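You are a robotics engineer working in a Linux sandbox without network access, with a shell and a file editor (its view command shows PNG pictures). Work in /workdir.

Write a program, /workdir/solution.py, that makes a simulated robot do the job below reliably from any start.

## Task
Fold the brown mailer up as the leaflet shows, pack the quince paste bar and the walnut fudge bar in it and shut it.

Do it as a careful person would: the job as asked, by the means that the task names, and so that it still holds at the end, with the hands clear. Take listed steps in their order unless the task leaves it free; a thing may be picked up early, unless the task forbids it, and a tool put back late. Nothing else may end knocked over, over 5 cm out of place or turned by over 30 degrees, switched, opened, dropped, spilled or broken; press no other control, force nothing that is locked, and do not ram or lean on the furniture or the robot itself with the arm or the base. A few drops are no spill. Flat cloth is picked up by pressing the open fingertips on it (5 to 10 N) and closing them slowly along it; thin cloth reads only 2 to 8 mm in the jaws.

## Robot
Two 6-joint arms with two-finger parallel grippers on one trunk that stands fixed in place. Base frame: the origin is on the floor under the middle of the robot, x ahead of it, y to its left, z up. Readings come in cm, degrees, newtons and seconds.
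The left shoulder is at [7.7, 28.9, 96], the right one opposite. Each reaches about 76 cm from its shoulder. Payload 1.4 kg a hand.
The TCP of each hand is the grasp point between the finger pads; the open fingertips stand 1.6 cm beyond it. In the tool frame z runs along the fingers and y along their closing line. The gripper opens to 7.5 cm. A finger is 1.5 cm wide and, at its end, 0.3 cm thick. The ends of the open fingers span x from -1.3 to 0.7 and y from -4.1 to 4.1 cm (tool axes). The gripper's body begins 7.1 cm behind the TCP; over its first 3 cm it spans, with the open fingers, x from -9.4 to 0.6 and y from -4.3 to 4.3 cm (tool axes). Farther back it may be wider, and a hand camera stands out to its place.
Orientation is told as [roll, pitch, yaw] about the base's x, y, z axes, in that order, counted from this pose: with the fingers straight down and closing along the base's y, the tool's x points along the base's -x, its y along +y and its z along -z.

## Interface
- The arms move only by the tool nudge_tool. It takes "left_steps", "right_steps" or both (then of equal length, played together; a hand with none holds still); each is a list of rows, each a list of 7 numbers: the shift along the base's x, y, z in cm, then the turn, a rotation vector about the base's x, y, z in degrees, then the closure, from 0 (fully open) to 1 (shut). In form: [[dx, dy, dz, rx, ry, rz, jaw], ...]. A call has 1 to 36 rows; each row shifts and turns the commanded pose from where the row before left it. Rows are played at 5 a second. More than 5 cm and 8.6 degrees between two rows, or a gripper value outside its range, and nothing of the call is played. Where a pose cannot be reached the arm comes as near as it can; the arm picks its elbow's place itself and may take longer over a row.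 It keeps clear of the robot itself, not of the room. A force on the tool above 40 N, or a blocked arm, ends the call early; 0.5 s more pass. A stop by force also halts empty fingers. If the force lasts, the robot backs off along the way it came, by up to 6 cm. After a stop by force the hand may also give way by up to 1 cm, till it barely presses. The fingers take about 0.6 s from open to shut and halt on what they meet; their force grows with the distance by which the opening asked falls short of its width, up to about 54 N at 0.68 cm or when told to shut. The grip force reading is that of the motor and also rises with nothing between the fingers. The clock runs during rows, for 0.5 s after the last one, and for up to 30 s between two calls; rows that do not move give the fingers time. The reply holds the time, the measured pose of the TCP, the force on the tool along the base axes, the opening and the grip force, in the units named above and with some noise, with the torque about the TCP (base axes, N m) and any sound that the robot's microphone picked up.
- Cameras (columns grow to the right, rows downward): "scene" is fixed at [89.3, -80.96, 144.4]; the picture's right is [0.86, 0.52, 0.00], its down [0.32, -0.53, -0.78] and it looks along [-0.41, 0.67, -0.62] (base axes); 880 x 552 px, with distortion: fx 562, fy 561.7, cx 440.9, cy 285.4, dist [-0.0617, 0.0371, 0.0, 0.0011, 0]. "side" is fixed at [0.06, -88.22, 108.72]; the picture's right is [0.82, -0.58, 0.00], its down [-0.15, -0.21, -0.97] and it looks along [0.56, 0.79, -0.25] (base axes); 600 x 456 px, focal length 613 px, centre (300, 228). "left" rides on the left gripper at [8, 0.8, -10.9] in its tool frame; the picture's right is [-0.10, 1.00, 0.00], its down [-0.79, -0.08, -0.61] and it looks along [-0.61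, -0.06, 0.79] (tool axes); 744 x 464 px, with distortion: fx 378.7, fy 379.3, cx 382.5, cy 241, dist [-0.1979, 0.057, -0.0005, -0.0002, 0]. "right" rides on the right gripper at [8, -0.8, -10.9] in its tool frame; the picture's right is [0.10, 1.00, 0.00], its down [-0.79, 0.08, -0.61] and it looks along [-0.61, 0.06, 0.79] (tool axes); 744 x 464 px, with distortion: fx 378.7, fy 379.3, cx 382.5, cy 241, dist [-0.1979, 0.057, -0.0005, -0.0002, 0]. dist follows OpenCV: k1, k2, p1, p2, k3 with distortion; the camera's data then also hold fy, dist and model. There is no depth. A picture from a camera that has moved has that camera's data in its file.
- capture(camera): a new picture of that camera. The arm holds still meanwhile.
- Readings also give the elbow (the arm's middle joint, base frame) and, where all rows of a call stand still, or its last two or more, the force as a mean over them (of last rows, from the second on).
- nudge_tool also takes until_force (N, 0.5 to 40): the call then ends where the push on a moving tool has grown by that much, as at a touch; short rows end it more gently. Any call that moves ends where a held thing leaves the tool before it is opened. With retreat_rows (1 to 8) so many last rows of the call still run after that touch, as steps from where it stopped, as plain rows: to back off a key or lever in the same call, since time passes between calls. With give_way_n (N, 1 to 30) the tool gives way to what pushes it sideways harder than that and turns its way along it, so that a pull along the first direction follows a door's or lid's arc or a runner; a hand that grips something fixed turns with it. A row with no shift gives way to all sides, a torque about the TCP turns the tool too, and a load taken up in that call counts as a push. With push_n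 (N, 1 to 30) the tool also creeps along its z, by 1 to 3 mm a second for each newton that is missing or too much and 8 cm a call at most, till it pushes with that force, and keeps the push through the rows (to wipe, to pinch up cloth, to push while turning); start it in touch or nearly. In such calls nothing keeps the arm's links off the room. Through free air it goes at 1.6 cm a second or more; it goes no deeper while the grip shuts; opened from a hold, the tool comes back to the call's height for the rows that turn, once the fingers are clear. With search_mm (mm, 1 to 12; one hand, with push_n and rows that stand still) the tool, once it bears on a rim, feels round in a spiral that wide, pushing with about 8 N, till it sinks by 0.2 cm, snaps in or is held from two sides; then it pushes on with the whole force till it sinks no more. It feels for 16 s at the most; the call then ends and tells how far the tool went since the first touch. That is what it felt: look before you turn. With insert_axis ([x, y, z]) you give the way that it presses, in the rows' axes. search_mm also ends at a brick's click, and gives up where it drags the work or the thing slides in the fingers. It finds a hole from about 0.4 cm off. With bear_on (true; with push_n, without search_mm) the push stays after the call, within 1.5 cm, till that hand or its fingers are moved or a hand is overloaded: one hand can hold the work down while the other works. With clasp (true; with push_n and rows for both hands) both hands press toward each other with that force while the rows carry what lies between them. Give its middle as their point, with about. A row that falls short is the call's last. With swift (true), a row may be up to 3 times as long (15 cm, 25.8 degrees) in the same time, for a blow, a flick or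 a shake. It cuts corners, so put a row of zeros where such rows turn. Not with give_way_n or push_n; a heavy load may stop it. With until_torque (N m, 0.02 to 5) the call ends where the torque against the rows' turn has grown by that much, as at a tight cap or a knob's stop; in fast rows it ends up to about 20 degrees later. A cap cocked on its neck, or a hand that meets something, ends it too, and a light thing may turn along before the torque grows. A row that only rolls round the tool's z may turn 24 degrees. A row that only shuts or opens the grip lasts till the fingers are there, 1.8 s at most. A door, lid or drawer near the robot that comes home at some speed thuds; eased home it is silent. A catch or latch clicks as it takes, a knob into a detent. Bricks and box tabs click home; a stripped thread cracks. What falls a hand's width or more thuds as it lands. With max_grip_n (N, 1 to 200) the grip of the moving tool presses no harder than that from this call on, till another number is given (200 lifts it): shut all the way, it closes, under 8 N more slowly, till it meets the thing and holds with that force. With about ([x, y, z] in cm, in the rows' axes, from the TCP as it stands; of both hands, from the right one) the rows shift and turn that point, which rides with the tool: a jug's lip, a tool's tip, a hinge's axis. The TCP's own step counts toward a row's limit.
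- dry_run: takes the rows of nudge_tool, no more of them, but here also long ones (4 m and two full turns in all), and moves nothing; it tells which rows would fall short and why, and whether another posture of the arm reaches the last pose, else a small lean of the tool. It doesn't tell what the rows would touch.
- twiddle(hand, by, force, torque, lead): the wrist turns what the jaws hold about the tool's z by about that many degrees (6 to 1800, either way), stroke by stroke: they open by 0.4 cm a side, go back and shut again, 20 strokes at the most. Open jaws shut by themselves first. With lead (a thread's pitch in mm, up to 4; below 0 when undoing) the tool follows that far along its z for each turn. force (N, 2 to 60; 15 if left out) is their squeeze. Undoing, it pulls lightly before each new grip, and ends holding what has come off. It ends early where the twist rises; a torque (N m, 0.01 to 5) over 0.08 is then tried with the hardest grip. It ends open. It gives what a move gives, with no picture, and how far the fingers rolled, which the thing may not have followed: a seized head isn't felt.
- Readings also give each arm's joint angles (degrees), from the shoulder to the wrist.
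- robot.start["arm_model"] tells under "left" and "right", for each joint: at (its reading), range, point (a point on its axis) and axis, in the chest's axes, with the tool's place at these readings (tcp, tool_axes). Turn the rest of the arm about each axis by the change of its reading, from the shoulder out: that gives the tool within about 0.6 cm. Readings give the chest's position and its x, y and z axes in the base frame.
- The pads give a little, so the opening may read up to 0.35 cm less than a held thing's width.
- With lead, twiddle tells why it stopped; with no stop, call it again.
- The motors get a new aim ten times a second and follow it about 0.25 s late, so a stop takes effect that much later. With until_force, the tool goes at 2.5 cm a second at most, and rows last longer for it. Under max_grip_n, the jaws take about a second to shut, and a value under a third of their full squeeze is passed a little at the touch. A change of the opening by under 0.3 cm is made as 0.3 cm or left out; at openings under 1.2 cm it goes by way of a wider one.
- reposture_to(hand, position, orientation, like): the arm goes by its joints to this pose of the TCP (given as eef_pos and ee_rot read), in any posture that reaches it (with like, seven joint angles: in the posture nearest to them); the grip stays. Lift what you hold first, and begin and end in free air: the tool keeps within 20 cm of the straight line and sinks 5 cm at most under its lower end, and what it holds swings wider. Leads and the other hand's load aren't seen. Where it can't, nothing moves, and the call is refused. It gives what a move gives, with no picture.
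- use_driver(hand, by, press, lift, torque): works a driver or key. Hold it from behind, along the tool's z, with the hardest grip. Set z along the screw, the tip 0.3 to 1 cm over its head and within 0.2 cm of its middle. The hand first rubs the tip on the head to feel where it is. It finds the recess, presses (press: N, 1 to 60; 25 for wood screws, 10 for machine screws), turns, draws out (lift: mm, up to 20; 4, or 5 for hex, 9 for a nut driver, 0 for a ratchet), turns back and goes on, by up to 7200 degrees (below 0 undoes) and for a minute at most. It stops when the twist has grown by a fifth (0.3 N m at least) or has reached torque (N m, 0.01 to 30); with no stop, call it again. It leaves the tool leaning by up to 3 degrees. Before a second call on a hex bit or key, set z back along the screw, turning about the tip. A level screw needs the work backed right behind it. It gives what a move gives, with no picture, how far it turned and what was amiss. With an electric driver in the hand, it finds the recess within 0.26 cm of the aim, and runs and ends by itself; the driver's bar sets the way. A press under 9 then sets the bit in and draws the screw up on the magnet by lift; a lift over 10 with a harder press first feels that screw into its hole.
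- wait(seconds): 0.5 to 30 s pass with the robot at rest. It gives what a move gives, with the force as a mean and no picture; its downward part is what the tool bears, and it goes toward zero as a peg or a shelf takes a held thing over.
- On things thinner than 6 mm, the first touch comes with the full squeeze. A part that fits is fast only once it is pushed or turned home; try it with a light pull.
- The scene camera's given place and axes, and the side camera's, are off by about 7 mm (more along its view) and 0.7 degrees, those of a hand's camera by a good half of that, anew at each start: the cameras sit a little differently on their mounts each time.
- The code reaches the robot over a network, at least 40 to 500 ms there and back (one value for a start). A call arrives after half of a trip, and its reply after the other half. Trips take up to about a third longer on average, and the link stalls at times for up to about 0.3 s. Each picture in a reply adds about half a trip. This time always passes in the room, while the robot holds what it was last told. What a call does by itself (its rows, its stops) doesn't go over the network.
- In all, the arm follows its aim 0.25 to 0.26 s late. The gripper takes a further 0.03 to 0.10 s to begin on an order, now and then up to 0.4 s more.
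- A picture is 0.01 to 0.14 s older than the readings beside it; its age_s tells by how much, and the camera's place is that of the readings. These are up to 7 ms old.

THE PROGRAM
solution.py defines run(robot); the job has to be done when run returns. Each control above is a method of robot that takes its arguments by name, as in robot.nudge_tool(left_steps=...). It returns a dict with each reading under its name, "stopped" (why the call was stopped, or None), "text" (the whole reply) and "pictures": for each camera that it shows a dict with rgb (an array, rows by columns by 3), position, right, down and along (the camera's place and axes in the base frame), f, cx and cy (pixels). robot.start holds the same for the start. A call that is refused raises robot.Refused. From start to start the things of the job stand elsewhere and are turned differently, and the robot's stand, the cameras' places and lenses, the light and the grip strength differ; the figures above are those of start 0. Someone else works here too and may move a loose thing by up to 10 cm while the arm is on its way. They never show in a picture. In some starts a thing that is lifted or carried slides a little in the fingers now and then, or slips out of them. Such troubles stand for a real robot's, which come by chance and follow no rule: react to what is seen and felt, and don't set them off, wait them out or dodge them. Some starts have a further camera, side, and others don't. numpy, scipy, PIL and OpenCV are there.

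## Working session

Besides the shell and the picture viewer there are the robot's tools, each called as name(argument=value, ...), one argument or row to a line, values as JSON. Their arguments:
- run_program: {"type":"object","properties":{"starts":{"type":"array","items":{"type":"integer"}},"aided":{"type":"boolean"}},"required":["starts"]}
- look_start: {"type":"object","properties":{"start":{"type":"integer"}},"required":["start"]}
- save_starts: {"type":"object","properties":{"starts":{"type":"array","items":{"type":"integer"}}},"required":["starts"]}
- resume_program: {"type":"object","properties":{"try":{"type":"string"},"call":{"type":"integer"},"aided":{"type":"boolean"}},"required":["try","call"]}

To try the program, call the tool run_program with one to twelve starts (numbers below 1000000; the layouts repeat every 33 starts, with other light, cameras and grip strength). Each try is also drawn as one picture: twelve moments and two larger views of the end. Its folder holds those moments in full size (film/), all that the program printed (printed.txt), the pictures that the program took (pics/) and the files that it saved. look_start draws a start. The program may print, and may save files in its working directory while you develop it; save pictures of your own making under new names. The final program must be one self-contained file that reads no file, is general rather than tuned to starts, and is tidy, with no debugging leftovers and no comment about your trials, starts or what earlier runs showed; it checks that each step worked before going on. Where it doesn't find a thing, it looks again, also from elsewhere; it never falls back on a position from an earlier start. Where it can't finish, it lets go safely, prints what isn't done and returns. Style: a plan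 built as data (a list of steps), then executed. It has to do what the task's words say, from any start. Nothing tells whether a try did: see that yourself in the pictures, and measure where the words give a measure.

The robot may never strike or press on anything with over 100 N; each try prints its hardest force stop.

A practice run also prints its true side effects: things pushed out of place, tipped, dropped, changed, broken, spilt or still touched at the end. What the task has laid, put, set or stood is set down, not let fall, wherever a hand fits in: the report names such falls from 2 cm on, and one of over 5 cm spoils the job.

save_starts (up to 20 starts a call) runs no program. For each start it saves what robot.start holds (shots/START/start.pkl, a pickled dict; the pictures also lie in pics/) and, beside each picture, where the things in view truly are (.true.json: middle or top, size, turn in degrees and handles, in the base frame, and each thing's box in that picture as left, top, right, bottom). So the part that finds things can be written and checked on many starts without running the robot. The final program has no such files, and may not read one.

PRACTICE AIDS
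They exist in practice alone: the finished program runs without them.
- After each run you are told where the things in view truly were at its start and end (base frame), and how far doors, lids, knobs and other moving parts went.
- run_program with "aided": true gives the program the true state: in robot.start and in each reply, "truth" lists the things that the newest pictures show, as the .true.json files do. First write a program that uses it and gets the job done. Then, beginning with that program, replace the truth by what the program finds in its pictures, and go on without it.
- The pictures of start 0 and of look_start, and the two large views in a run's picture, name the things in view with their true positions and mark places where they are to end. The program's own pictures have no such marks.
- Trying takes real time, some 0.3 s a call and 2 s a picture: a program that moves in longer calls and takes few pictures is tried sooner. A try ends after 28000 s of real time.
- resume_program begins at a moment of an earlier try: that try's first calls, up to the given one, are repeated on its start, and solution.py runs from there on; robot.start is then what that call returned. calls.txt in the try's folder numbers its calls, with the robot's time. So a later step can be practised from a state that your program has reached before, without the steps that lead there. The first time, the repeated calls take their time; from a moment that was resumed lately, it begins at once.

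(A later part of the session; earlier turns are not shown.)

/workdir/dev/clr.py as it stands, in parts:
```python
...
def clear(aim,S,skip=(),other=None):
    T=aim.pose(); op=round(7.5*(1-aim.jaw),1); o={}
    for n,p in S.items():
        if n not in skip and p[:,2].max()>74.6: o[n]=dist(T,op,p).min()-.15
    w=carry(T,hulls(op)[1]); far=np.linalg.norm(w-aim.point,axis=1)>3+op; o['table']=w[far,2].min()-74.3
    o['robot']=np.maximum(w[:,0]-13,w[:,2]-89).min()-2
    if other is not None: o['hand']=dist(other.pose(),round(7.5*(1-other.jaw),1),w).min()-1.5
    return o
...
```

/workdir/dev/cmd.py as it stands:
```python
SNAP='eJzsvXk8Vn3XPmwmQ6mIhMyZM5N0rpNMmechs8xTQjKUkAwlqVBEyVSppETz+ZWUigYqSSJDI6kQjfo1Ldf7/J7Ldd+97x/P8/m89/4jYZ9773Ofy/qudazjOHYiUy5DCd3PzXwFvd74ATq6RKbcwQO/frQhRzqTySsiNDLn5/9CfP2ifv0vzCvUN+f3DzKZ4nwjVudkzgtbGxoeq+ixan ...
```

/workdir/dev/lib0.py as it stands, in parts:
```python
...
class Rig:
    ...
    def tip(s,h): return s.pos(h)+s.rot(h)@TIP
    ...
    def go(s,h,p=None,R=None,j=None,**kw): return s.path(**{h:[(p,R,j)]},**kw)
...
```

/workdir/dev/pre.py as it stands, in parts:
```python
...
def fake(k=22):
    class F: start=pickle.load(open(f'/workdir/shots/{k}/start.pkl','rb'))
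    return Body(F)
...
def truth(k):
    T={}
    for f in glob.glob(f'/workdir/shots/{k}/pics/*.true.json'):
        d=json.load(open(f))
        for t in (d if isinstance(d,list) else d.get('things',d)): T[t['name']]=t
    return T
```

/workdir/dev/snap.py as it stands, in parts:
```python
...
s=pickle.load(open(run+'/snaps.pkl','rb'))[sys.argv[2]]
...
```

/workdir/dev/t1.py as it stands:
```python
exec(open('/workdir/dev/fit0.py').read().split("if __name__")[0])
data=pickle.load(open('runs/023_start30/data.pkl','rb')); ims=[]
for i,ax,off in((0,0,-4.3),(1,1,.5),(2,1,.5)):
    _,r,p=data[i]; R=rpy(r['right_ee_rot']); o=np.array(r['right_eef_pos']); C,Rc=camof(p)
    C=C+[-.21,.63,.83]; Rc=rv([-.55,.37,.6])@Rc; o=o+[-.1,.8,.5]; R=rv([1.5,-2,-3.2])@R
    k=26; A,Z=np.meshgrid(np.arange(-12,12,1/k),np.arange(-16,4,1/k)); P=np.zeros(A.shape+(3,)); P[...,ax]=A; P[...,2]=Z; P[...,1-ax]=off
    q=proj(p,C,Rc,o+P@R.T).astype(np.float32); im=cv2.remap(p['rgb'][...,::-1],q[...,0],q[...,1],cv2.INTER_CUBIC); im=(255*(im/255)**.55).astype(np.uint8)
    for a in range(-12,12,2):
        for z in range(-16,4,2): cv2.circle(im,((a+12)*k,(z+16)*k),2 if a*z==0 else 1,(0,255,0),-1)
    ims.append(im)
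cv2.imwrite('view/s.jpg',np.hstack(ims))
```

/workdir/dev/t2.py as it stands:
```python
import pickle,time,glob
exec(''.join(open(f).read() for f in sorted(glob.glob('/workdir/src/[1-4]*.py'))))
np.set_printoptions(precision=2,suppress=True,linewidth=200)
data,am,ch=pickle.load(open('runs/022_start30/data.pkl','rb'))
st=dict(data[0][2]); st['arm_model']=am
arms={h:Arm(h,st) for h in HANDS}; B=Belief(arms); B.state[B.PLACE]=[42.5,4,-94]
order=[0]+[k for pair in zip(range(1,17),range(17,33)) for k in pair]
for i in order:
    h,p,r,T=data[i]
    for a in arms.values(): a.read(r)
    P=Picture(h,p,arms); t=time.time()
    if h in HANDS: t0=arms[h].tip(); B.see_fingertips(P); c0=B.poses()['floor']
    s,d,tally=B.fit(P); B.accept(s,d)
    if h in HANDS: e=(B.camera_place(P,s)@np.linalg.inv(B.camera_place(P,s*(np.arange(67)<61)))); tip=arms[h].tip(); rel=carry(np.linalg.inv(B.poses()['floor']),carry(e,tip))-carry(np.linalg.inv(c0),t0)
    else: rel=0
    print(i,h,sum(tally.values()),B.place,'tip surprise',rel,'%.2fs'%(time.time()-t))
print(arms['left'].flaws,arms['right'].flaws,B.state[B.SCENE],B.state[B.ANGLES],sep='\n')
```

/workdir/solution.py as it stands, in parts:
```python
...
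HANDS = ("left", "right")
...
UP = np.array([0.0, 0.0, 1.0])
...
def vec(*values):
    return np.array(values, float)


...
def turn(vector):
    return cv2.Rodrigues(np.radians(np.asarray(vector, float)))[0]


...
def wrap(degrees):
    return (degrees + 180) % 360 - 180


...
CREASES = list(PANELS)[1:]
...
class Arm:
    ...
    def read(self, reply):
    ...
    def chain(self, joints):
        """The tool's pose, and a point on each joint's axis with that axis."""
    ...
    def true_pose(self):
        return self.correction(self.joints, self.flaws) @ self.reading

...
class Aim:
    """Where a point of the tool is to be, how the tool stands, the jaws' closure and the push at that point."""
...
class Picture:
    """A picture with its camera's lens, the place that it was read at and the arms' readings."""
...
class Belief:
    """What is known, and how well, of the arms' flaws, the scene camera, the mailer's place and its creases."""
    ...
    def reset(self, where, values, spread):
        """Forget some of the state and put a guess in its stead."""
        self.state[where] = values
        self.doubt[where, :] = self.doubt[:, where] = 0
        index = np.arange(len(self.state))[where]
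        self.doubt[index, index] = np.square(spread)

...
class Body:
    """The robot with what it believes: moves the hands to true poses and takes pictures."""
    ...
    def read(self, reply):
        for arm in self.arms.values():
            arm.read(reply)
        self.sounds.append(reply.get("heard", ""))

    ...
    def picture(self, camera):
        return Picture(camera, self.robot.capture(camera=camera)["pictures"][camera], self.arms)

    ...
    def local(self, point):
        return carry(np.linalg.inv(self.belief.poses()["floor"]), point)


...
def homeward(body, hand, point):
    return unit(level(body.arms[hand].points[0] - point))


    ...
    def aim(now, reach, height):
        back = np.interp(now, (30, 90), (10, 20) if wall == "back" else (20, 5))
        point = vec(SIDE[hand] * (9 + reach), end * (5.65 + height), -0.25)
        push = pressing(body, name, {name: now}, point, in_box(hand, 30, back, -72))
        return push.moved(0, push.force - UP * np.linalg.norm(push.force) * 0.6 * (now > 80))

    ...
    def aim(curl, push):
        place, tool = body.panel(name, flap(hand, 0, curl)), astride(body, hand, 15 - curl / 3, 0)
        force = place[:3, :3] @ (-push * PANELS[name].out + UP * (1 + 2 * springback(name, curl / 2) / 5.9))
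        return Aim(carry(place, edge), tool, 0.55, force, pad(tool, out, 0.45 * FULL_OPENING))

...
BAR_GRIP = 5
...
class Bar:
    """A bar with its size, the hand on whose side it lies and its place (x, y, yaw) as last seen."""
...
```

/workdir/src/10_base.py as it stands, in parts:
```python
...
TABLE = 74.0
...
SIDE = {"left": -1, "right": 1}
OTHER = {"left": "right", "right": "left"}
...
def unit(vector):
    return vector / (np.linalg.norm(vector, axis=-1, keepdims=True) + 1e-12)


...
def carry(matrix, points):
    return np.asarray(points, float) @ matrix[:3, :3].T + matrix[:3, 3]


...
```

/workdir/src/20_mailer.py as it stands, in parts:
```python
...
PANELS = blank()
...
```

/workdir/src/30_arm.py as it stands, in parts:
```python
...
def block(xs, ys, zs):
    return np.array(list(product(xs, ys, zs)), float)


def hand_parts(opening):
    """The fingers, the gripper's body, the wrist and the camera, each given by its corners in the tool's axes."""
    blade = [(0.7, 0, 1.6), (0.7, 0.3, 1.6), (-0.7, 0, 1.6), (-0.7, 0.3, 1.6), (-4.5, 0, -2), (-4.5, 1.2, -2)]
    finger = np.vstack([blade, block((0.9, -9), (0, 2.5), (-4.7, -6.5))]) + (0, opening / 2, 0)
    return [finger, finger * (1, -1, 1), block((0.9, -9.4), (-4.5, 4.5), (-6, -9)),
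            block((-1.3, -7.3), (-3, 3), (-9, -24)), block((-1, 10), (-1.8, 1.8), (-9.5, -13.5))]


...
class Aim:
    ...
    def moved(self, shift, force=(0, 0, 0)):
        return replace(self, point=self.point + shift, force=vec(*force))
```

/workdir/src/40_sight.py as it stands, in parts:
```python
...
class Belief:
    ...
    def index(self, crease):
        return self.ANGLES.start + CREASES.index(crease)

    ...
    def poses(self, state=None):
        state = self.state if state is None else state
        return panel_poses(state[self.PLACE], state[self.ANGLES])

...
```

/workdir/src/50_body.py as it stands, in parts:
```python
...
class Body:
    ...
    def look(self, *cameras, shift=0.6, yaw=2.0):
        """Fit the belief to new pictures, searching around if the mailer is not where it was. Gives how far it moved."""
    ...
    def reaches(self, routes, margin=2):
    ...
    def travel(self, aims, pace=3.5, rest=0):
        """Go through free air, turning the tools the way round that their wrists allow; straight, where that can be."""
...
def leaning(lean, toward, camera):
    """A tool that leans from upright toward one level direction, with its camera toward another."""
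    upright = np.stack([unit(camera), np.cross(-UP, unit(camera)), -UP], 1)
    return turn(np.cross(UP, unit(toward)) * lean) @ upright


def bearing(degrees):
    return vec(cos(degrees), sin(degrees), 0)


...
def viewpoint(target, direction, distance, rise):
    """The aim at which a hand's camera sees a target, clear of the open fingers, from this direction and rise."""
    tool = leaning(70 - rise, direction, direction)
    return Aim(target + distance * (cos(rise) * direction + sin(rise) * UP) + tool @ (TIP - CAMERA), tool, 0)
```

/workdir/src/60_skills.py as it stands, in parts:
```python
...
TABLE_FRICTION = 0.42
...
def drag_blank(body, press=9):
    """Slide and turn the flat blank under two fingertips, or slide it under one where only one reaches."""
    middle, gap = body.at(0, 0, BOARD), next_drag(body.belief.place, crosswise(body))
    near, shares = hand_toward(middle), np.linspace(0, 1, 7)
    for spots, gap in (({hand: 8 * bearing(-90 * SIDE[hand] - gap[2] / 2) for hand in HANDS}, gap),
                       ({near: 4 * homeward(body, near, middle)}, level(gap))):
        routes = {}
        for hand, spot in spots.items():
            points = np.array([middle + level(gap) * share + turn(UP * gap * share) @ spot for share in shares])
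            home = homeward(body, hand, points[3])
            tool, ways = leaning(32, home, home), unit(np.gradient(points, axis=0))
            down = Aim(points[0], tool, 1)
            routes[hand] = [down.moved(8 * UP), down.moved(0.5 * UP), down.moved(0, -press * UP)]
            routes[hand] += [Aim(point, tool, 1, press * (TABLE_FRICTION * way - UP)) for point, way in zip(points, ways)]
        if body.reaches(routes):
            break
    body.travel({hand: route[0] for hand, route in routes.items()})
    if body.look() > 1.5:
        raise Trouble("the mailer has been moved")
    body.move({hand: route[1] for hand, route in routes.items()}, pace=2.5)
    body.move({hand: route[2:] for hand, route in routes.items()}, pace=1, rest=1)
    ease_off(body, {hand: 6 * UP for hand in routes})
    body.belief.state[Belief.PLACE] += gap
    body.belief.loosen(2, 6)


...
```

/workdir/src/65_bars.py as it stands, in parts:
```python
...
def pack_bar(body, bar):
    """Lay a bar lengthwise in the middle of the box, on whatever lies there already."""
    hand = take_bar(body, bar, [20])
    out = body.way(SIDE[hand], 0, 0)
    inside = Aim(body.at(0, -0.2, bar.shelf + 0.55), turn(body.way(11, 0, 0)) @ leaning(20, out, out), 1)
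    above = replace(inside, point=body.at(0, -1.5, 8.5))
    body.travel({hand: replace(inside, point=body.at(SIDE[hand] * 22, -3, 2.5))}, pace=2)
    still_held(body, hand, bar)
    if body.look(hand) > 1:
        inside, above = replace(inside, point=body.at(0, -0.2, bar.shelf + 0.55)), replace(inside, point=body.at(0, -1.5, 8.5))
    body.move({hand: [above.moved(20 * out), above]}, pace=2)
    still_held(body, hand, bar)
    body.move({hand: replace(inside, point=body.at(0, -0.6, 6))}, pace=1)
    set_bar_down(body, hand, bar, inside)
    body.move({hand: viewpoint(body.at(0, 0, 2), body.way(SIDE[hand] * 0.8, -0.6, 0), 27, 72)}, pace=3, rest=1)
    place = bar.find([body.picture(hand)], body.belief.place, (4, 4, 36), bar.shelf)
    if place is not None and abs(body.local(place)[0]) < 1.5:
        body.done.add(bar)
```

```bash
cd /workdir; for f in dev/h.py dev/dry.py dev/go.sh dev/snap.py dev/pre.py dev/show.py dev/two.py dev/clr.py dev/off.py dev/e12.py; do echo "#### $f"; cat $f; done; ls; ls runs | tail -5
```

```text
#### dev/h.py

import pickle
np.set_printoptions(precision=2, suppress=True, linewidth=200)
SHORT={'brown mailer ':'','left ':'L','right ':'R','front ':'f','back ':'b','inner wall':'in','outer wall':'out','wall top':'top','lid wing':'wing','tuck flap':'tuck'}
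class Spy:
    """wraps the robot: keeps truth, call count, and saves the body's state after each call for resumes"""
    def __init__(s,robot):
        s.robot=robot; s.start=robot.start; s.T={}; s.n=0; s.r=robot.start; s.take(robot.start); s.body=None; s.snaps={}; s.pics=[]
    def take(s,r):
        s.seen=[]
        for t in r.get('truth') or []: s.T[t['name']]=t; s.seen.append(t['name'])
        if 'time' in r and 'left_eef_pos' in r: s.r=r
    def __getattr__(s,name):
        def f(**kw):
            r=getattr(s.robot,name)(**kw); s.n+=1; s.take(r)
            extra={k:v for k,v in r.items() if not k.startswith(('left_','right_','chest','left joints','right joints')) and k not in('stopped','text','time','truth','pictures','stops so far','taken')}
            if extra or r.get('stopped'): print('  EXTRA',s.n,extra,r.get('stopped'))
            return r
        return f
    def ang(s,*keys):
        o=[]
        for k in sorted(s.T):
            t=s.T[k]
            if 'now' in t and 'mailer' in k:
                fresh=k in s.seen
                for a,b in SHORT.items(): k=k.replace(a,b)
                if (any(q in k for q in keys) if keys else abs(t['now'])>=1.5): o.append('%s=%.0f%s'%(k,t['now'],'' if fresh else '?'))
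        return ' '.join(o)
    def M(s):
        m=s.T.get('brown mailer')
        return 'M(%.1f,%.1f,%.1f y%.0f t%.0f)'%(*m['centre'],m['yaw'],m['tilt']) if m else ''
    def mark(s,tag):
        b=s.body; keep={k:v for k,v in vars(b).items() if k!='robot'}
        s.snaps[tag]=(s.n,pickle.dumps(plain(keep))); pickle.dump(s.snaps,open('snaps.pkl','wb')); print('MARK',tag,s.n,'t%.0f'%s.r['time'])
def plain(keep):
    out={}
    for k,v in keep.items():
        if k=='arms': out[k]={h:{q:(vars(w) if q=='aim' else w) for q,w in vars(a).items()} for h,a in v.items()}
        elif k=='belief': out[k]=(v.state,v.doubt)
        elif isinstance(v,(int,float,str,list,tuple,dict,set,np.ndarray,type(None))): out[k]=v
    return out
def boot(robot,cls=None):
    s=Spy(robot); b=(cls or Body)(s); s.body=b
    if 'SNAP' in globals():
        import base64,zlib
        s.n,blob=pickle.loads(zlib.decompress(base64.b64decode(SNAP))); d=pickle.loads(blob)
        for h,a in d.pop('arms').items():
            a['aim']=Aim(**a['aim']); vars(b.arms[h]).update(a)
            if 'asked' not in a: b.arms[h].asked=a['goal']
        b.belief.state,b.belief.doubt=d.pop('belief'); vars(b).update(d)
    return s,b
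def show(b,s,h,tag='',*keys):
    a=b.arms[h]; p=b.local(a.tip(a.aim.at))
    print(tag,h[0],'(%.1f,%.1f,%.2f)'%tuple(p),'e',(p-b.local(a.aim.point)).round(1),'F',(turn(-UP*b.belief.place[2])@a.force).round(0),s.M(),s.ang(*keys))
def look(b,cam):
    P=b.picture(cam)
    if cam in HANDS and b.arms[cam].opening>3: b.belief.see_fingertips(P)
    st,d,t=b.belief.fit(P); b.belief.accept(st,d); return sum(t.values())
def calibrate(b,s):
    m=s.T['brown mailer']; b.belief.reset(Belief.PLACE,[*m['centre'][:2],m['yaw']],[.5,.5,1])
    home={h:Aim(vec(30,-SIDE[h]*36,97),FINGERS_DOWN,0) for h in HANDS}
    b.move(home,pace=4); o=[look(b,'scene')]
    c=b.at(0,6,0); c=vec(np.clip(c[0],38,46),np.clip(c[1],-4,4),TABLE)
    for dx,dy,z,lean,tw,cam in((-4,15,14,5,0,0),(-2,12,10,40,90,0),(2,14,9,30,160,-20),(0,16,15,15,90,80),(-3,13,9,35,100,70)):
        aims={}
        for h in HANDS:
            g=-SIDE[h]; aims[h]=Aim(c+vec(dx,g*dy,z),leaning(lean,bearing(g*tw),bearing(g*(180-cam))),0)
        b.move(aims,pace=3,rest=2); o+=[look(b,h) for h in HANDS]
    print('cal',' '.join('%d/%d'%(x[1],x[0]) for x in o),b.belief.place,s.M())
def sync(b,s):
    """belief <- truth, keeping the gauge offset found at calibration"""
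    m=s.T['brown mailer']; b.belief.state[Belief.PLACE]=np.r_[m['centre'][:2],m['yaw']]+b.gauge
    for c in CREASES:
        t=s.T.get('brown mailer '+c.replace('wing','lid wing'))
        if t: b.belief.state[b.belief.index(c)]=t['now']
def verbose(b,s,*keys):
    """print the state after each move; look() syncs from truth"""
    b.keys=list(keys); move=b.move
    last={}
    def changed():
        o=[]
        for w in s.ang(' ' if False else '').split():
            k,v=w.rstrip('?').split('='); v=float(v)
            if abs(v-last.get(k,0))>=1.5: o.append('%s=%.0f'%(k,v)); last[k]=v
        m=s.T['brown mailer']; p=np.r_[m['centre'],m['yaw']/5,m['tilt']/5]
        if abs(p-last.get('M',0)).max()>.25: o.append(s.M()); last['M']=p
        return ' '.join(o)
    trace=b.trace; want=[]
    def tr(routes,*a,**k):
        want[:]=[dict(zip(routes,x)) for x in zip(*routes.values())]; trace(routes,*a,**k)
    b.trace=tr
    def mv(routes,*a,**k):
        move(routes,*a,**k); o=[]; W=want.pop(0) if want else None
        for h in routes:
            A=b.arms[h]; p=b.local(A.tip(A.aim.at)); e=p-b.local((W[h] if W else A.aim).point); F=turn(-UP*b.belief.place[2])@A.force
            if np.linalg.norm(e)>1.2 or (A.aim.force.any() and A.aim.force[2]>-19) or np.linalg.norm(F)>6 and not A.aim.force.any():
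                o.append('%s(%.1f %.1f %.1f)e(%.1f %.1f %.1f)F(%.0f %.0f %.0f)'%(h[0],*p,*e,*F))
        c=changed()
        if b.keys!=['quiet'] and (o or c): print(s.n,' '.join(o),c)
    def lk(*a,**k):
        b.picture('scene'); sync(b,s); print('look',s.M(),s.ang())
    b.move,b.look=mv,lk
def holder(b,o):
    b.travel({o:Aim(b.at(SIDE[o]*4,-5,13),in_box(o,10,24),1)}); hold_down(b,o,b.at(SIDE[o]*2,-0.3,BOARD),in_box(o,10,24))
def unhold(b,o):
    ease_off(b,{o:-12*in_box(o,10,24)[:,2]}); b.move({o:b.arms[o].aim.moved(b.way(SIDE[o]*14,0,0))},pace=3)
def Q(b,on=True): b.keys=['quiet'] if on else []
def tab(s,side='right'):
    o,p,i=[s.T.get('brown mailer %s %s'%(side,k),{'now':0})['now'] for k in('outer wall','wall top','inner wall')]
    return '%.1f %.1f %.1f tab %.2f %.2f'%(o,p,i,9.32+6.1*cos(o)+.68*cos(o+p)+6.17*cos(o+p+i),.15+6.1*sin(o)+.68*sin(o+p)+6.17*sin(o+p+i))
#### dev/dry.py
#!/usr/bin/env python3
"""dry.py [start] : run solution.py on a kinematic fake (python errors, unreachable aims)"""
import sys,pickle,glob,json,os,io,contextlib,traceback
os.makedirs('/tmp/dry',exist_ok=True); os.chdir('/tmp/dry')
G={'__name__':'sol','DRY':True}; exec(compile(open('/workdir/solution.py').read(),'solution.py','exec'),G)
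class Fake:
    def __init__(s,k):
        s.start=pickle.load(open(f'/workdir/shots/{k}/start.pkl','rb')); s.rows=0
        T={}
        for f in glob.glob(f'/workdir/shots/{k}/pics/*.true.json'):
            d=json.load(open(f))
            for t in (d if isinstance(d,list) else d.get('things',d)): T[t['name']]=t
        s.start['truth']=list(T.values())
    def capture(s,camera): return {'pictures':s.start['pictures']}
    def __getattr__(s,n): return lambda **k:{'stopped':None}
def play(b,arms,commands,**o):
    F.rows+=len(commands)
    for a,(c,j) in zip(arms,commands[-1]):
        a.command=a.chain(c)[0]; a.asked=c; a.jaw=j; a.joints=a.goal; a.reading=a.chain(a.goal)[0]; a.opening=7.5*(1-j) if j<1 or o.get("max_grip_n")!=5 else 4.5
G['Body'].play=play; G['Body'].read=lambda b,r:None; G['sync']=lambda b,s:None
for k in (sys.argv[1:] or ['22']):
    F=Fake(int(k)); out=io.StringIO()
    try:
        with contextlib.redirect_stdout(out): G['run'](F)
        print(k,'dry ok',F.rows//5,'s', [l for l in out.getvalue().splitlines() if 'cannot' in l or 'TROUBLE' in l][:3])
    except Exception: print(k,'\n'.join(out.getvalue().splitlines()[-2:])); print(''.join(traceback.format_exc().splitlines(1)[-14:]))
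#### dev/go.sh
#!/bin/bash
# go.sh EXPERIMENT [RUN TAG | -] [dry starts]: build solution.py and dry-run it
cd /workdir; e=$1
if [ "$2" == "-" ]; then echo > dev/cmd.py; shift 2; else python3 dev/snap.py $2 $3 || exit; shift 3; fi
dev/mk.sh src/*.py dev/h.py dev/cmd.py dev/$e.py && python3 dev/dry.py "$@"
#### dev/snap.py
#!/usr/bin/env python3
"""snap.py RUN TAG -> dev/cmd.py with SNAP; prints the call to resume from"""
import sys,glob,pickle,base64,zlib
run=glob.glob(f'/workdir/runs/{int(sys.argv[1]):03d}_*')[0]
s=pickle.load(open(run+'/snaps.pkl','rb'))[sys.argv[2]]
open('/workdir/dev/cmd.py','w').write('\nSNAP=%r\n'%base64.b64encode(zlib.compress(pickle.dumps(s))).decode()); print(run.split('/')[-1],s[0])
#### dev/pre.py
import pickle,glob
exec(''.join(open(f).read() for f in sorted(glob.glob('/workdir/src/*.py'))))
np.set_printoptions(precision=1,suppress=True,linewidth=200)
def fake(k=22):
    class F: start=pickle.load(open(f'/workdir/shots/{k}/start.pkl','rb'))
    return Body(F)
def boxed(b,x=41,y=0,yaw=-90,**kw):
    b.belief.state[Belief.PLACE]=(x,y,yaw)
    for c in CREASES:
        b.belief.guess(c,{'lid':0,'tuck flap':0,'left wing':0,'right wing':0}.get(c,90),1)
    for k,v in kw.items(): b.belief.guess(k.replace('_',' '),v,1)
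import json
def truth(k):
    T={}
    for f in glob.glob(f'/workdir/shots/{k}/pics/*.true.json'):
        d=json.load(open(f))
        for t in (d if isinstance(d,list) else d.get('things',d)): T[t['name']]=t
    return T
#### dev/show.py
#!/usr/bin/env python3
"""show.py RUN [glob] [cols] [scale] [first last] -> view/s.jpg"""
import sys,glob,cv2,numpy as np,os
run=glob.glob(f'/workdir/runs/{int(sys.argv[1]):03d}_*')[0]
pats=(sys.argv[2] if len(sys.argv)>2 else '*').split(',')
cols=int(sys.argv[3]) if len(sys.argv)>3 else 3
W=int(sys.argv[4]) if len(sys.argv)>4 else 600
fs=sorted({f for p in pats for f in glob.glob(f'{run}/pics/{p}.png')+glob.glob(f'{run}/{p}.png')+glob.glob(f'{run}/{p}.jpg') if 'film.png' not in f})
if len(sys.argv)>6:
    fs=[f for f in fs if int(sys.argv[5])<=int(os.path.basename(f).split('_')[0])<=int(sys.argv[6])]
else: fs=[f for f in fs if not os.path.basename(f).startswith('000')]
H=int(W*.627); ims=[]
for f in fs:
    im=cv2.imread(f); k=min(W/im.shape[1],H/im.shape[0]); im=cv2.resize(im,None,fx=k,fy=k,interpolation=cv2.INTER_AREA)[:H,:W]
    c=np.zeros((H,W,3),np.uint8); c[:im.shape[0],:im.shape[1]]=im
    cv2.putText(c,os.path.basename(f)[:-4],(5,18),0,.55,(0,255,0),2); ims.append(c)
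while len(ims)%cols: ims.append(ims[0]*0)
cv2.imwrite('/workdir/view/s.jpg',np.vstack([np.hstack(ims[i:i+cols]) for i in range(0,len(ims),cols)]),[1,88]); print(len(fs))
#### dev/two.py
#!/usr/bin/env python3
"""two.py RUN N [x0 y0 x1 y1]: last N pictures, scene cropped, into view/s.jpg"""
import cv2,glob,numpy as np,sys
fs=sorted(glob.glob(f'/workdir/runs/{int(sys.argv[1]):03d}_*/pics/*.png'))
sel=sys.argv[2]
fs=fs[-int(sel):] if sel.isdigit() else [f for f in fs if any(f.split('/')[-1].startswith(k) for k in sel.split(',') if k)]
x0,y0,x1,y1=map(int,sys.argv[3:7]) if len(sys.argv)>6 else (250,110,622,342)
ims=[]
for f in fs:
    im=cv2.imread(f)
    if 'scene' in f: im=im[y0:y1,x0:x1]
    im=cv2.resize(im,(744,464),interpolation=cv2.INTER_CUBIC); cv2.putText(im,f.split('/')[-1][:-4],(5,18),0,.55,(0,255,0),2); ims.append(im)
if len(ims)%2: ims.append(ims[0]*0)
cv2.imwrite('/workdir/view/s.jpg',np.vstack([np.hstack(ims[i:i+2]) for i in range(0,len(ims),2)]),[1,88])
#### dev/clr.py
exec(open('/workdir/dev/off.py').read())
from scipy.spatial import ConvexHull
from functools import lru_cache
def blk(xs,ys,zs): return np.array([(x,y,z) for x in xs for y in ys for z in zs],float)
@lru_cache(None)
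def hulls(opening):
    parts=hand_parts(opening)+[blk((0,9.5),(-1,1),(-10,-13)),blk((6.5,10),(-2.2,2.2),(-9.5,-13.5)),blk((0,-12),(-4.5,4.5),(-17,-27))]
    pts=[]
    for p in parts:
        sh=np.linspace(0,1,5)[:,None,None,None]; pts.append((p[:,None]*sh+p*(1-sh)).reshape(-1,3))
    return [ConvexHull(p).equations for p in parts],np.unique(np.vstack(pts).round(1),axis=0)
SURF={}
for n,p in PANELS.items():
    poly=p.rim[:,:2].astype(np.float32); lo,hi=poly.min(0),poly.max(0)
    g=[(x,y,.15) for x in np.arange(lo[0],hi[0],.8) for y in np.arange(lo[1],hi[1],.8) if cv2.pointPolygonTest(poly,(float(x),float(y)),False)>0]
    SURF[n]=np.vstack([p.rim]+([np.array(g)] if g else []))
def dist(T,opening,pts):
    q=carry(np.linalg.inv(T),pts)
    return np.min([(q@e[:,:3].T+e[:,3]).max(1) for e in hulls(opening)[0]],0)
def scene(b,angles):
    P=panel_poses(b.belief.place,[angles.get(c,b.belief.angle(c)) for c in CREASES])
    return {n:carry(P[n],SURF[n]) for n in PANELS}
def clear(aim,S,skip=(),other=None):
    T=aim.pose(); op=round(7.5*(1-aim.jaw),1); o={}
    for n,p in S.items():
        if n not in skip and p[:,2].max()>74.6: o[n]=dist(T,op,p).min()-.15
    w=carry(T,hulls(op)[1]); far=np.linalg.norm(w-aim.point,axis=1)>3+op; o['table']=w[far,2].min()-74.3
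    o['robot']=np.maximum(w[:,0]-13,w[:,2]-89).min()-2
    if other is not None: o['hand']=dist(other.pose(),round(7.5*(1-other.jaw),1),w).min()-1.5
    return o
def worst(o): k=min(o,key=o.get); return k,round(float(o[k]),1)
def reach(b,h,aims):
    a=b.arms[h]; j=a.solve(Aim(vec(35,-SIDE[h]*20,85),FINGERS_DOWN,1).pose(),a.joints)[0]; m=99
    for aim in aims:
        j,miss=a.solve(aim.pose(),j)
        if miss>.1: return -1
        m=min(m,(j-a.limits[0]).min(),(a.limits[1]-j).min())
    return m
def tool3(h,out,back,roll):
    """lean outward by out, toward the robot by back; roll: camera from toward-robot (0) to outward (90)"""
    g=-SIDE[h]; d=vec(-np.tan(np.radians(back)),g*np.tan(np.radians(out)),1)
    return leaning(np.degrees(np.arccos(unit(d)[2])),level(d)+1e-9,bearing(180-g*roll))
#### dev/off.py
import pickle,glob
exec(''.join(open(f).read() for f in sorted(glob.glob('/workdir/src/*.py'))))
np.set_printoptions(precision=2, suppress=True, linewidth=200)
class Fake:
    def __init__(s,k=22): s.start=pickle.load(open(f'/workdir/shots/{k}/start.pkl','rb'))
#### dev/e12.py

def run(robot):
    s,b=boot(robot); verbose(b,s); b.look()
    crease_tuck(b,'right'); b.look(); s.mark('tuck')
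    back_box(b,'left'); b.look(); s.mark('backed'); tuck_in(b,'right'); b.look(); b.wait(10); b.look(); s.mark('shut')
__pycache__
dev
pics
runs
shots
solution.py
src
start0
view
052_start22
053_start22
054_start22
055_start22
056_start22
```

```bash
cd /workdir; mkdir -p dev/old; mv dev/e[0-9]*.py dev/h.py dev/fit*.py dev/lid_v*.txt dev/sight_v1.txt dev/t1.py dev/t2.py dev/lib0.py dev/old/ 2>/dev/null
cat > dev/h.py <<'EOF'

import pickle, base64, zlib, time, traceback
np.set_printoptions(precision=1, suppress=True, linewidth=200)
SHORT={'brown mailer ':'','left ':'L','right ':'R','front ':'f','back ':'b','inner wall':'in','outer wall':'out','wall top':'top','lid wing':'wing','tuck flap':'tuck'}
def short(k):
    for a,b in SHORT.items(): k=k.replace(a,b)
    return k
BARS={b.name:b for b in (QUINCE,FUDGE)}
LOGF=open('log.txt','w')
def log(*a): print(*a,file=LOGF,flush=True)
_print=print
def print(*a,**k):
    _print(*a,**k)
    if 'file' not in k: _print(*a,file=LOGF,flush=True)
def arm_data(a): return {q:(dict(vars(w)) if q=='aim' else w) for q,w in vars(a).items()}
class Spy:
    """wraps the robot: keeps truth and call count; the program itself never sees the truth"""
    def __init__(s,robot):
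        s.robot=robot; s.start=robot.start; s.Refused=robot.Refused; s.T={}; s.n=0; s.r=robot.start; s.take(robot.start)
        s.snaps={}; s.pics=[]; s.last={}; s.tag=''; s.npic=0; s.fits=[]
    def take(s,r):
        s.seen=[]
        for t in r.get('truth') or []:
            o=s.T.get(t['name']); s.T[t['name']]=t; s.seen.append(t['name'])
            if o and t['name'] in BARS and np.linalg.norm(np.subtract(o['centre'],t['centre']))>.4: log('   ',t['name'],np.round(t['centre'],1),'y%.0f t%.0f'%(t['yaw'],t.get('tilt',0)))
        if 'time' in r and 'left_eef_pos' in r: s.r=r
    def __getattr__(s,name):
        def f(**kw):
            r=getattr(s.robot,name)(**kw); s.n+=1; s.take(r)
            extra={k:v for k,v in r.items() if not k.startswith(('left_','right_','chest','left joints','right joints')) and k not in('stopped','text','time','truth','pictures','stops so far','taken')}
            if extra or r.get('stopped'): log('  EXTRA',s.n,name,extra,r.get('stopped'))
            return r
        return f
    def angle(s,c): return s.T.get('brown mailer '+c.replace('wing','lid wing'),{'now':np.nan})['now']
    def place(s):
        m=s.T.get('brown mailer',{'centre':[0,0,0],'yaw':0}); return np.r_[m['centre'][:2],m['yaw']]
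    def M(s):
        m=s.T.get('brown mailer')
        return 'M(%.1f,%.1f,%.1f y%.0f t%.0f)'%(*m['centre'],m['yaw'],m['tilt']) if m else ''
    def changed(s):
        o=[]
        for c in CREASES:
            v=s.angle(c)
            if abs(v-s.last.get(c,0))>=1.5: o.append('%s=%.0f'%(short(c),v)); s.last[c]=v
        m=s.T.get('brown mailer')
        if m:
            p=np.r_[m['centre'],m['yaw']/5,m['tilt']/5]
            if abs(p-s.last.get('M',0)).max()>.25: o.append(s.M()); s.last['M']=p
        return ' '.join(o)
    def errors(s,B,lim=3):
        e=B.place-s.place(); e[2]=wrap(e[2])
        return 'err(%.1f %.1f %.1f) '%tuple(e)+' '.join('%s=%.0f/%.0f'%(short(c),B.angle(c),s.angle(c)) for c in CREASES if abs(B.angle(c)-s.angle(c))>lim)
    def mark(s,b,tag):
        d={k:v for k,v in vars(b).items() if k not in('robot','arms','belief','pictures','bars','done') and not callable(v)}
        d['arms']={h:arm_data(a) for h,a in b.arms.items()}
        d['belief']={k:v for k,v in vars(b.belief).items() if k!='arms'}
        d['bars']={k.name:v for k,v in b.bars.items()}; d['done']={getattr(k,'name',k) for k in b.done}
        s.tag=tag; s.snaps[tag]=(s.n,tag,pickle.dumps(d)); pickle.dump(s.snaps,open('snaps.pkl','wb'))
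def restore(b,blob):
    d=pickle.loads(blob)
    for h,a in d.pop('arms').items():
        a['aim']=Aim(**a['aim']); vars(b.arms[h]).update(a)
    vars(b.belief).update(d.pop('belief'))
    b.bars={BARS[k]:v for k,v in d.pop('bars').items()}; b.done={BARS.get(k,k) for k in d.pop('done')}; vars(b).update(d)
S=None
def wrapped(cls,name):
    def deco(f):
        old=getattr(cls,name); setattr(cls,name,lambda *a,**k:f(old,*a,**k))
    return deco
WANT=[]
@wrapped(Body,'trace')
def _(old,b,routes,*a,**k):
    WANT[:]=[dict(zip(routes,x)) for x in zip(*routes.values())]
    try: return old(b,routes,*a,**k)
    finally: WANT.clear()
@wrapped(Body,'move')
def _(old,b,routes,*a,**k):
    try: return old(b,routes,*a,**k)
    finally:
        o=[]; W=WANT.pop(0) if WANT else None
        for h in routes:
            A=b.arms[h]; p=b.local(A.tip(A.aim.at)); e=p-b.local((W[h] if W else A.aim).point); F=turn(-UP*b.belief.place[2])@A.force
            o.append('%s(%.1f %.1f %.1f)'%(h[0],*p)+('e(%.1f %.1f %.1f)'%tuple(e) if np.linalg.norm(e)>.5 else '')+('F(%.0f %.0f %.0f)'%tuple(F) if np.linalg.norm(F)>5 else '')+('w%.1f'%A.opening if A.jaw>.9 and A.opening>.15 else ''))
        who=[f.name for f in traceback.extract_stack() if f.name not in('_','<lambda>','move','trace','travel','against_holder')][-1]
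        log(' ',S.n,who,' '.join(o),S.changed())
@wrapped(Body,'picture')
def _(old,b,camera):
    shot=b.robot.capture(camera=camera)['pictures'][camera]
    P=Picture(camera,shot,b.belief); P.number=len(S.pics)
    S.pics.append(dict(call=S.n,tag=S.tag,camera=camera,shot={k:v for k,v in shot.items() if k!='rgb'},arms={h:arm_data(a) for h,a in b.arms.items()},
                       state=b.belief.state.copy(),truth=dict(S.T),seen=list(S.seen)))
    return P
@wrapped(Belief,'learn')
def _(old,B,pictures,*a,**k):
    rec=dict(tag=S.tag,pics=[p.number for p in pictures],belief={k:(v.copy() if hasattr(v,'copy') else v) for k,v in vars(B).items() if k!='arms'},a=a,k=k)
    ok=old(B,pictures,*a,**k); rec['after']=B.state.copy(); S.fits.append(rec)
    seen,met=sum(B.tally.values()) if B.tally else (0,0)
    log(' look#%d'%(len(S.fits)-1),S.n,''.join(p.camera[0] for p in pictures),ok,'%d/%d'%(met,seen),S.errors(B),'|',S.changed())
    return ok
@wrapped(Bar,'find')
def _(old,bar,pictures,*a,**k):
    place=old(bar,pictures,*a,**k); t=S.T.get(bar.name)
    e=None if place is None or not t else np.r_[place[:2]-t['centre'][:2],wrap(2*(place[2]-t['yaw']))/2]
    log(' bar',bar.name[:6],[p.number for p in pictures],place,'err',e)
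    return place
def dump(): pickle.dump((S.pics,S.fits),open('looks.pkl','wb'))
def shadow(number,step):
    count=[0]
    def action(b):
        count[0]+=1; S.mark(b,'%d.%d'%(number,count[0])); dump()
        log('== %s %s call %d t%.0f'%(S.tag,step.goal,S.n,S.r['time']),S.M(),S.errors(b.belief))
        if STOP and number>=STOP[0]: raise KeyboardInterrupt
        return step.action(b)
    return replace(step,action=action)
STOP=[]
real_run=run
def boot(robot):
    global S
    S=Spy(robot); b=Body(S); first=0
    if 'SNAP' in globals():
        S.n,tag,blob=pickle.loads(zlib.decompress(base64.b64decode(SNAP))); restore(b,blob); first=int(tag.split('.')[0])
        b.pictures=[b.picture(c) for c in ('scene',)+HANDS]
    return b,first
def run(robot):
    global Body
    b,first=boot(robot); PLAN[:]=[shadow(i,st) for i,st in enumerate(PLAN)][first:]
    kind=Body; Body=lambda r:b; t0=time.process_time()
    try: real_run(S)
    except KeyboardInterrupt: pass
    except Exception: print(traceback.format_exc()[-900:])
    finally: Body=kind; dump()
    print('END',S.tag,'call',S.n,'t%.0f'%S.r['time'],'cpu%.0f'%(time.process_time()-t0),'pics',len(S.pics),S.M(),S.errors(b.belief))
    print('tries',' '.join(k for k in S.snaps if not k.endswith('.1')))
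EOF
cat > dev/dry.py <<'EOF'
#!/usr/bin/env python3
"""dry.py [starts] : run src on a kinematic fake (python errors, unreachable aims, clearance of travel)"""
import sys,pickle,glob,json,os,io,contextlib,traceback
exec(open('/workdir/dev/pre.py').read())
exec(open('/workdir/dev/fake.py').read())
for k in (sys.argv[1:] or ['22']):
    F=Fake(int(k)); out=io.StringIO()
    try:
        with contextlib.redirect_stdout(out): run(F)
        print(k,F.rows//5,'s',F.looks,'looks',' | '.join(out.getvalue().splitlines())[:int(os.environ.get('W',400))])
    except Exception: print(k,'\n'.join(out.getvalue().splitlines()[-2:])); print(''.join(traceback.format_exc().splitlines(1)[-10:]))
EOF
cat > dev/fake.py <<'EOF'
class Fake:
    class Refused(Exception): pass
    def __init__(s,k):
        s.start=pickle.load(open(f'/workdir/shots/{k}/start.pkl','rb')); s.rows=0; s.looks=0; s.T=truth(k); s.held=None
        s.bars={b:np.r_[s.T[b.name]['centre'][:2],s.T[b.name]['yaw']] for b in (QUINCE,FUDGE)}
    def __getattr__(s,n): return lambda **k:{'stopped':None}
WATCH=[]
def play(b,arms,commands,**o):
    F.rows+=len(commands); F.body=b
    for w in WATCH: w(b,arms,commands)
    for a,(c,j) in zip(arms,commands[-1]):
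        a.command=a.chain(c)[0]; a.asked=c; a.jaw=j; a.joints=a.goal; a.reading=a.chain(a.goal)[0]; a.opening=7.5*(1-j)
        if o.get('max_grip_n')==BAR_GRIP and j==1:
            near=min(F.bars,key=lambda q:np.linalg.norm(F.bars[q][:2]-a.tip()[:2]))
            if np.linalg.norm(F.bars[near][:2]-a.tip()[:2])<3: F.held=(a.name,near)
        if F.held and F.held[0]==a.name:
            if j<1: F.held=None
            else: a.opening=4.5; x=a.true_pose()[:3,0]; F.bars[F.held[1]]=np.r_[a.tip()[:2],np.degrees(np.arctan2(x[1],x[0]))]
    b.sounds.append('click')
Body.play=play; Body.read=lambda b,r:None
def _pic(b,c): F.looks+=1
Body.picture=_pic
def _find(B,*a): m=F.T['brown mailer']; B.reset(Belief.PLACE,[*m['centre'][:2],m['yaw']],1)
Belief.find=_find; Belief.learn=lambda B,*a,**k:True; Belief.see_fingertips=lambda B,p:None
Bar.find=lambda bar,*a,**k:F.bars[bar].copy()
_rake=rake
def rake(b,h,place,*a):
    _rake(b,h,place,*a); near=min(F.bars,key=lambda q:np.linalg.norm(F.bars[q][:2]-place[:2])); F.bars[near][:2]+=12*homeward(b,h,vec(*place[:2],0))[:2]
EOF
cat > dev/go.sh <<'EOF'
#!/bin/bash
# go.sh [RUN TAG] : build the shadow version of solution.py (dev/x.py is appended)
cd /workdir
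if [ -z "$1" ]; then echo > dev/cmd.py; else python3 dev/snap.py $1 $2 || exit; fi
touch dev/x.py; dev/mk.sh src/*.py dev/h.py dev/cmd.py dev/x.py
EOF
cat dev/mk.sh; time python3 dev/dry.py 22 0 8
```

```text
#!/bin/bash
cd /workdir; cat "$@" > solution.py; python3 -m py_compile solution.py
22 495 s 92 looks pack the quince paste bar: the left hand cannot reach [40.5  0.6 88.7] | pack the quince paste bar: the left hand cannot reach [40.5  0.6 88.7] | pack the quince paste bar: the left hand cannot reach [40.5  0.6 88.7] | pack the quince paste bar: the left hand cannot reach [40.5  0.6 88.7] | Not done: pack the quince paste bar; pack the walnut fudge bar; fold the left wing; fold the right wing; fol
0 493 s 92 looks pack the quince paste bar: the left hand cannot reach [40.5  0.6 88.7] | pack the quince paste bar: the left hand cannot reach [40.5  0.6 88.7] | pack the quince paste bar: the left hand cannot reach [40.5  0.6 88.7] | pack the quince paste bar: the left hand cannot reach [40.5  0.6 88.7] | Not done: pack the quince paste bar; pack the walnut fudge bar; fold the left wing; fold the right wing; fol
8 507 s 98 looks pack the quince paste bar: the left hand cannot reach [40.5  0.6 88.7] | pack the quince paste bar: the left hand cannot reach [40.5  0.6 88.7] | pack the quince paste bar: the left hand cannot reach [40.5  0.6 88.7] | pack the quince paste bar: the left hand cannot reach [40.5  0.6 88.7] | Not done: pack the quince paste bar; pack the walnut fudge bar; fold the left wing; fold the right wing; fol
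real	0m10.640s
user	0m10.477s
sys	0m0.138s
```

```bash
cd /workdir; sed -i 's/viewpoint(body.at(0, 0, 2), body.way(SIDE\[hand\] \* 0.8, -0.6, 0), 27, 72)/viewpoint(body.at(0, 0, 2), body.way(SIDE[hand] * 0.95, -0.3, 0), 28, 62)/' src/65_bars.py; time W=260 python3 dev/dry.py $(seq 0 32)
```

```text
0 577 s 97 looks The mailer is folded, packed and shut.
1 595 s 98 looks The mailer is folded, packed and shut.
2 591 s 98 looks The mailer is folded, packed and shut.
3 594 s 98 looks The mailer is folded, packed and shut.
4 591 s 98 looks The mailer is folded, packed and shut.
5 579 s 97 looks The mailer is folded, packed and shut.
6 595 s 98 looks The mailer is folded, packed and shut.
7 578 s 97 looks The mailer is folded, packed and shut.
8 591 s 103 looks The mailer is folded, packed and shut.
9 590 s 98 looks The mailer is folded, packed and shut.
10 611 s 101 looks clear the walnut fudge bar out of the way: the walnut fudge bar had to be drawn nearer first | The mailer is folded, packed and shut.
11 593 s 98 looks The mailer is folded, packed and shut.
12 592 s 98 looks The mailer is folded, packed and shut.
13 600 s 104 looks The mailer is folded, packed and shut.
14 594 s 98 looks The mailer is folded, packed and shut.
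15 600 s 104 looks The mailer is folded, packed and shut.
16 599 s 104 looks The mailer is folded, packed and shut.
17 592 s 98 looks The mailer is folded, packed and shut.
18 591 s 98 looks The mailer is folded, packed and shut.
19 594 s 100 looks clear the quince paste bar out of the way: the quince paste bar had to be drawn nearer first | The mailer is folded, packed and shut.
20 579 s 97 looks The mailer is folded, packed and shut.
21 580 s 97 looks The mailer is folded, packed and shut.
22 583 s 97 looks The mailer is folded, packed and shut.
23 595 s 98 looks The mailer is folded, packed and shut.
24 591 s 98 looks The mailer is folded, packed and shut.
25 597 s 104 looks The mailer is folded, packed and shut.
26 574 s 97 looks The mailer is folded, packed and shut.
27 596 s 98 looks The mailer is folded, packed and shut.
28 601 s 104 looks The mailer is folded, packed and shut.
29 595 s 98 looks The mailer is folded, packed and shut.
30 593 s 98 looks The mailer is folded, packed and shut.
31 592 s 98 looks The mailer is folded, packed and shut.
32 591 s 98 looks The mailer is folded, packed and shut.
real	2m3.508s
user	2m2.268s
sys	0m0.341s
```

```bash
cd /workdir; cat > dev/clr.py <<'EOF'
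#!/usr/bin/env python3
"""clr.py starts: worst clearance of each free-air move (by call site)"""
import sys,os,io,contextlib,traceback
exec(open('/workdir/dev/pre.py').read())
exec(open('/workdir/dev/fake.py').read())
from scipy.spatial import ConvexHull
from functools import lru_cache
@lru_cache(None)
def hulls(opening):
    parts=hand_parts(opening)[:4]+[block((0,9.5),(-1,1),(-10,-13)),block((6.5,10),(-2.2,2.2),(-9.5,-13.5)),block((0,-12),(-4.5,4.5),(-17,-27))]
    pts=[]
    for p in parts:
        sh=np.linspace(0,1,5)[:,None,None,None]; pts.append((p[:,None]*sh+p*(1-sh)).reshape(-1,3))
    return [ConvexHull(p).equations for p in parts],np.unique(np.vstack(pts).round(1),axis=0)
SURF={}
for n,p in PANELS.items():
    poly=p.rim[:,:2].astype(np.float32); lo,hi=poly.min(0),poly.max(0)
    g=[(x,y,.15) for x in np.arange(lo[0],hi[0],1.5) for y in np.arange(lo[1],hi[1],1.5) if cv2.pointPolygonTest(poly,(float(x),float(y)),False)>0]
    SURF[n]=np.vstack([p.rim[::2]]+([np.array(g)] if g else []))
def dist(T,opening,pts):
    q=carry(np.linalg.inv(T),pts)
    return np.min([(q@e[:,:3].T+e[:,3]).max(1) for e in hulls(opening)[0]],0)
WORST={}
def watch(b,arms,commands):
    st=[f for f in traceback.extract_stack() if f.filename=='<string>']
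    names=[f.name for f in st]
    if 'travel' not in names and not os.environ.get('ALL'): return
    site=[f for f in st if f.name not in('watch','play','move','travel','trace','against_holder')][-1]
    acts=[f.name for f in st if f.name not in('<module>','run','carry_out','watch','play','move','travel')]
    key=(F.goal,site.name,site.lineno)
    P=b.belief.poses(); pts={n:carry(P[n],SURF[n]) for n in PANELS}
    for bar,pl in F.bars.items():
        if not(F.held and F.held[1]==bar) and bar not in b.done: pts[bar.name[:6]]=bar.rim(pl)+(0,0,TABLE+1.8)
    allp=np.vstack(list(pts.values())); own=np.concatenate([[n]*len(p) for n,p in pts.items()])
    for i,c in enumerate(commands):
        T={h:(a.true_pose(),round(a.opening,0)) for h,a in b.arms.items()}
        for a,(j,jaw) in zip(arms,c): T[a.name]=(a.chain(j)[0],round(7.5*(1-jaw),0))
        for a in arms:
            t,op=T[a.name]; d=dist(t,op,allp); w=carry(t,hulls(op)[1]); o={own[d.argmin()]:d.min()-.15,'table':w[:,2].min()-74}
            o['robot']=np.maximum(w[:,0]-13,w[:,2]-89).min(); o['hand']=dist(*T[OTHER[a.name]],w).min()-1
            for k,v in o.items():
                if v<float(os.environ.get('LIM',1.5)):
                    kk=key+(a.name[0],k)
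                    if kk not in WORST or v<WORST[kk][0]: WORST[kk]=(v,F.k,i,len(commands))
WATCH.append(watch)
_co=carry_out
def carry_out(b,st): F.goal=st.goal; return _co(b,st)
for k in sys.argv[1:]:
    F=Fake(int(k)); F.k=k
    with contextlib.redirect_stdout(io.StringIO()): run(F)
for k,v in WORST.items(): print(*k,'%.1f start %s row %d/%d'%v)
EOF
time python3 dev/clr.py 22 8 0 13 10 19 5 31
```

```text
clear the quince paste bar out of the way clear_bar 1425 l table 1.4 start 13 row 12/13
pack the quince paste bar stand_back 820 l tuck flap 1.0 start 19 row 0/10
pack the walnut fudge bar stand_back 820 r tuck flap 1.0 start 0 row 0/10
lay the blank crosswise stand_back 820 l hand -2.3 start 8 row 0/14
lay the blank crosswise stand_back 820 r hand -1.8 start 8 row 0/14
lay the blank crosswise drag_blank 909 r robot -1.6 start 13 row 8/9
clear the walnut fudge bar out of the way clear_bar 1425 r table 1.4 start 5 row 16/17
real	0m44.465s
user	0m44.092s
sys	0m0.191s
```

```bash
cd /workdir; python3 - <<'EOF'
import re
p='src/60_skills.py'; s=open(p).read()
old=s[s.index("            home = homeward(body, hand, points[3])"):s.index("    if body.look() > 1.5:")]
new='''            home = homeward(body, hand, points[3])
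            aims = [Aim(point, leaning(np.interp(point[0], (32, 44), (8, 32)), home, home), 1,
                        press * (TABLE_FRICTION * way - UP)) for point, way in zip(points, unit(np.gradient(points, axis=0)))]
            routes[hand] = [aims[0].moved(8 * UP), aims[0].moved(0.5 * UP), aims[0].moved(0, -press * UP)] + aims
        if body.reaches(routes):
            break
    body.travel({hand: routes[hand][0] if hand in routes else viewpoint(vec(43, -16 * s, TABLE), bearing(-115 * s), 48, 42)
                 for hand, s in SIDE.items()})
'''
s=s.replace(old,new); open(p,'w').write(s)
EOF
python3 dev/clr.py 8 13 25 31 27 14 7; dev/go.sh
```

```text
pack the quince paste bar stand_back 820 l tuck flap 1.0 start 8 row 0/10
pack the walnut fudge bar stand_back 820 r tuck flap 1.0 start 7 row 0/10
clear the quince paste bar out of the way clear_bar 1425 l table 1.4 start 7 row 12/13
lay the blank crosswise drag_blank 908 l hand -1.6 start 13 row 8/9
lay the blank crosswise drag_blank 908 r hand -1.3 start 25 row 8/9
clear the walnut fudge bar out of the way clear_bar 1425 r table 1.4 start 31 row 8/9
```

```bash
cd /workdir; cat > dev/t_drag.py <<'EOF'
import sys,os,io,contextlib
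exec(open('/workdir/dev/pre.py').read()); exec(open('/workdir/dev/fake.py').read())
_r=Body.reaches
def reaches(b,routes,margin=2):
    ok=_r(b,routes,margin)
    if F.drag: print('  ',list(routes),ok,b.belief.place,[ (r[0].point[:2],r[-1].point[:2]) for r in routes.values()],file=sys.stderr)
    return ok
Body.reaches=reaches
PLAN[:]=PLAN[:4]
_co=carry_out
def carry_out(b,st): F.drag=st.action is drag_blank; return _co(b,st)
for k in sys.argv[1:]:
    F=Fake(int(k)); print(k,file=sys.stderr)
    with contextlib.redirect_stdout(io.StringIO()): run(F)
EOF
python3 dev/t_drag.py 13 25 8 28 31 2>&1 | sed 's/array//g'
```

```text
13
   ['left', 'right'] True [ 31.6  -9.7 -90. ] [(([37.3, -4. ]), ([25.9, -3.3])), (([ 25.9, -15.4]), ([ 37.3, -14.7]))]
   ['left', 'right'] True [31.6 -9.   0. ] [(([31.6, -1. ]), ([38., -1.])), (([ 31.6, -17. ]), ([ 38., -17.]))]
25
   ['left', 'right'] True [  32.4    3.7 -105. ] [(([27.5, 10. ]), ([37.3, 15.3])), (([37.3, -2.6]), ([27.5,  2.7]))]
   ['left', 'right'] True [  32.4    9.  -180. ] [(([32.4, 17. ]), ([38., 17.])), (([32.4,  1. ]), ([38.,  1.]))]
8
   ['left', 'right'] False [ 49.9 -20.4 150. ] [(([ 52. , -12.7]), ([40.9, 16.7])), (([ 47.8, -28.1]), ([45.1,  1.3]))]
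   ['right'] True [ 49.9 -20.4 150. ] [(([ 46. , -21.3]), ([39.1,  8.1]))]
   ['left', 'right'] True [ 43.   9. 150.] [(([45.1, 16.7]), ([40.9, 16.7])), (([40.9,  1.3]), ([45.1,  1.3]))]
28
   ['left', 'right'] True [ 32.5   0.9 -91. ] [(([26.9,  6.6]), ([38.1, 14.7])), (([38.1, -4.8]), ([26.9,  3.3]))]
   ['left', 'right'] True [  32.5    9.  -180. ] [(([32.5, 17. ]), ([38., 17.])), (([32.5,  1. ]), ([38.,  1.]))]
31
   ['left', 'right'] True [ 47.2 -16.6  15. ] [(([46.2, -8.7]), ([44. , -1.1])), (([ 48.2, -24.5]), ([ 42. , -16.9]))]
```

```bash
cd /workdir; python3 - <<'EOF'
p='src/60_skills.py'; s=open(p).read()
old=s[s.index("            home = homeward(body, hand, points[3])"):s.index("            routes[hand] = [aims[0].moved(8 * UP)")]
new='''            home = homeward(body, hand, points[3]) * (np.interp(points[:, 0].min(), (26, 38), (0.2, 1)), 1, 0)
            aims = [Aim(point, leaning(32, home, home), 1, press * (TABLE_FRICTION * way - UP))
                    for point, way in zip(points, unit(np.gradient(points, axis=0)))]
'''
s=s.replace(old,new); open(p,'w').write(s)
EOF
python3 dev/clr.py 8 13 25 28 12 26 15 32 1; ALL=1 LIM=0.5 python3 dev/clr.py 8 13 25 28 12 26 | grep "lay the" | grep -E "hand|robot"; dev/go.sh
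```

```text
pack the quince paste bar stand_back 820 l tuck flap 1.0 start 8 row 0/10
pack the walnut fudge bar stand_back 820 r tuck flap 1.0 start 25 row 0/10
clear the quince paste bar out of the way clear_bar 1425 l table 1.4 start 12 row 12/13
clear the walnut fudge bar out of the way take_bar 1370 r robot 1.3 start 28 row 16/18
clear the walnut fudge bar out of the way clear_bar 1425 r table 1.1 start 15 row 12/13
```

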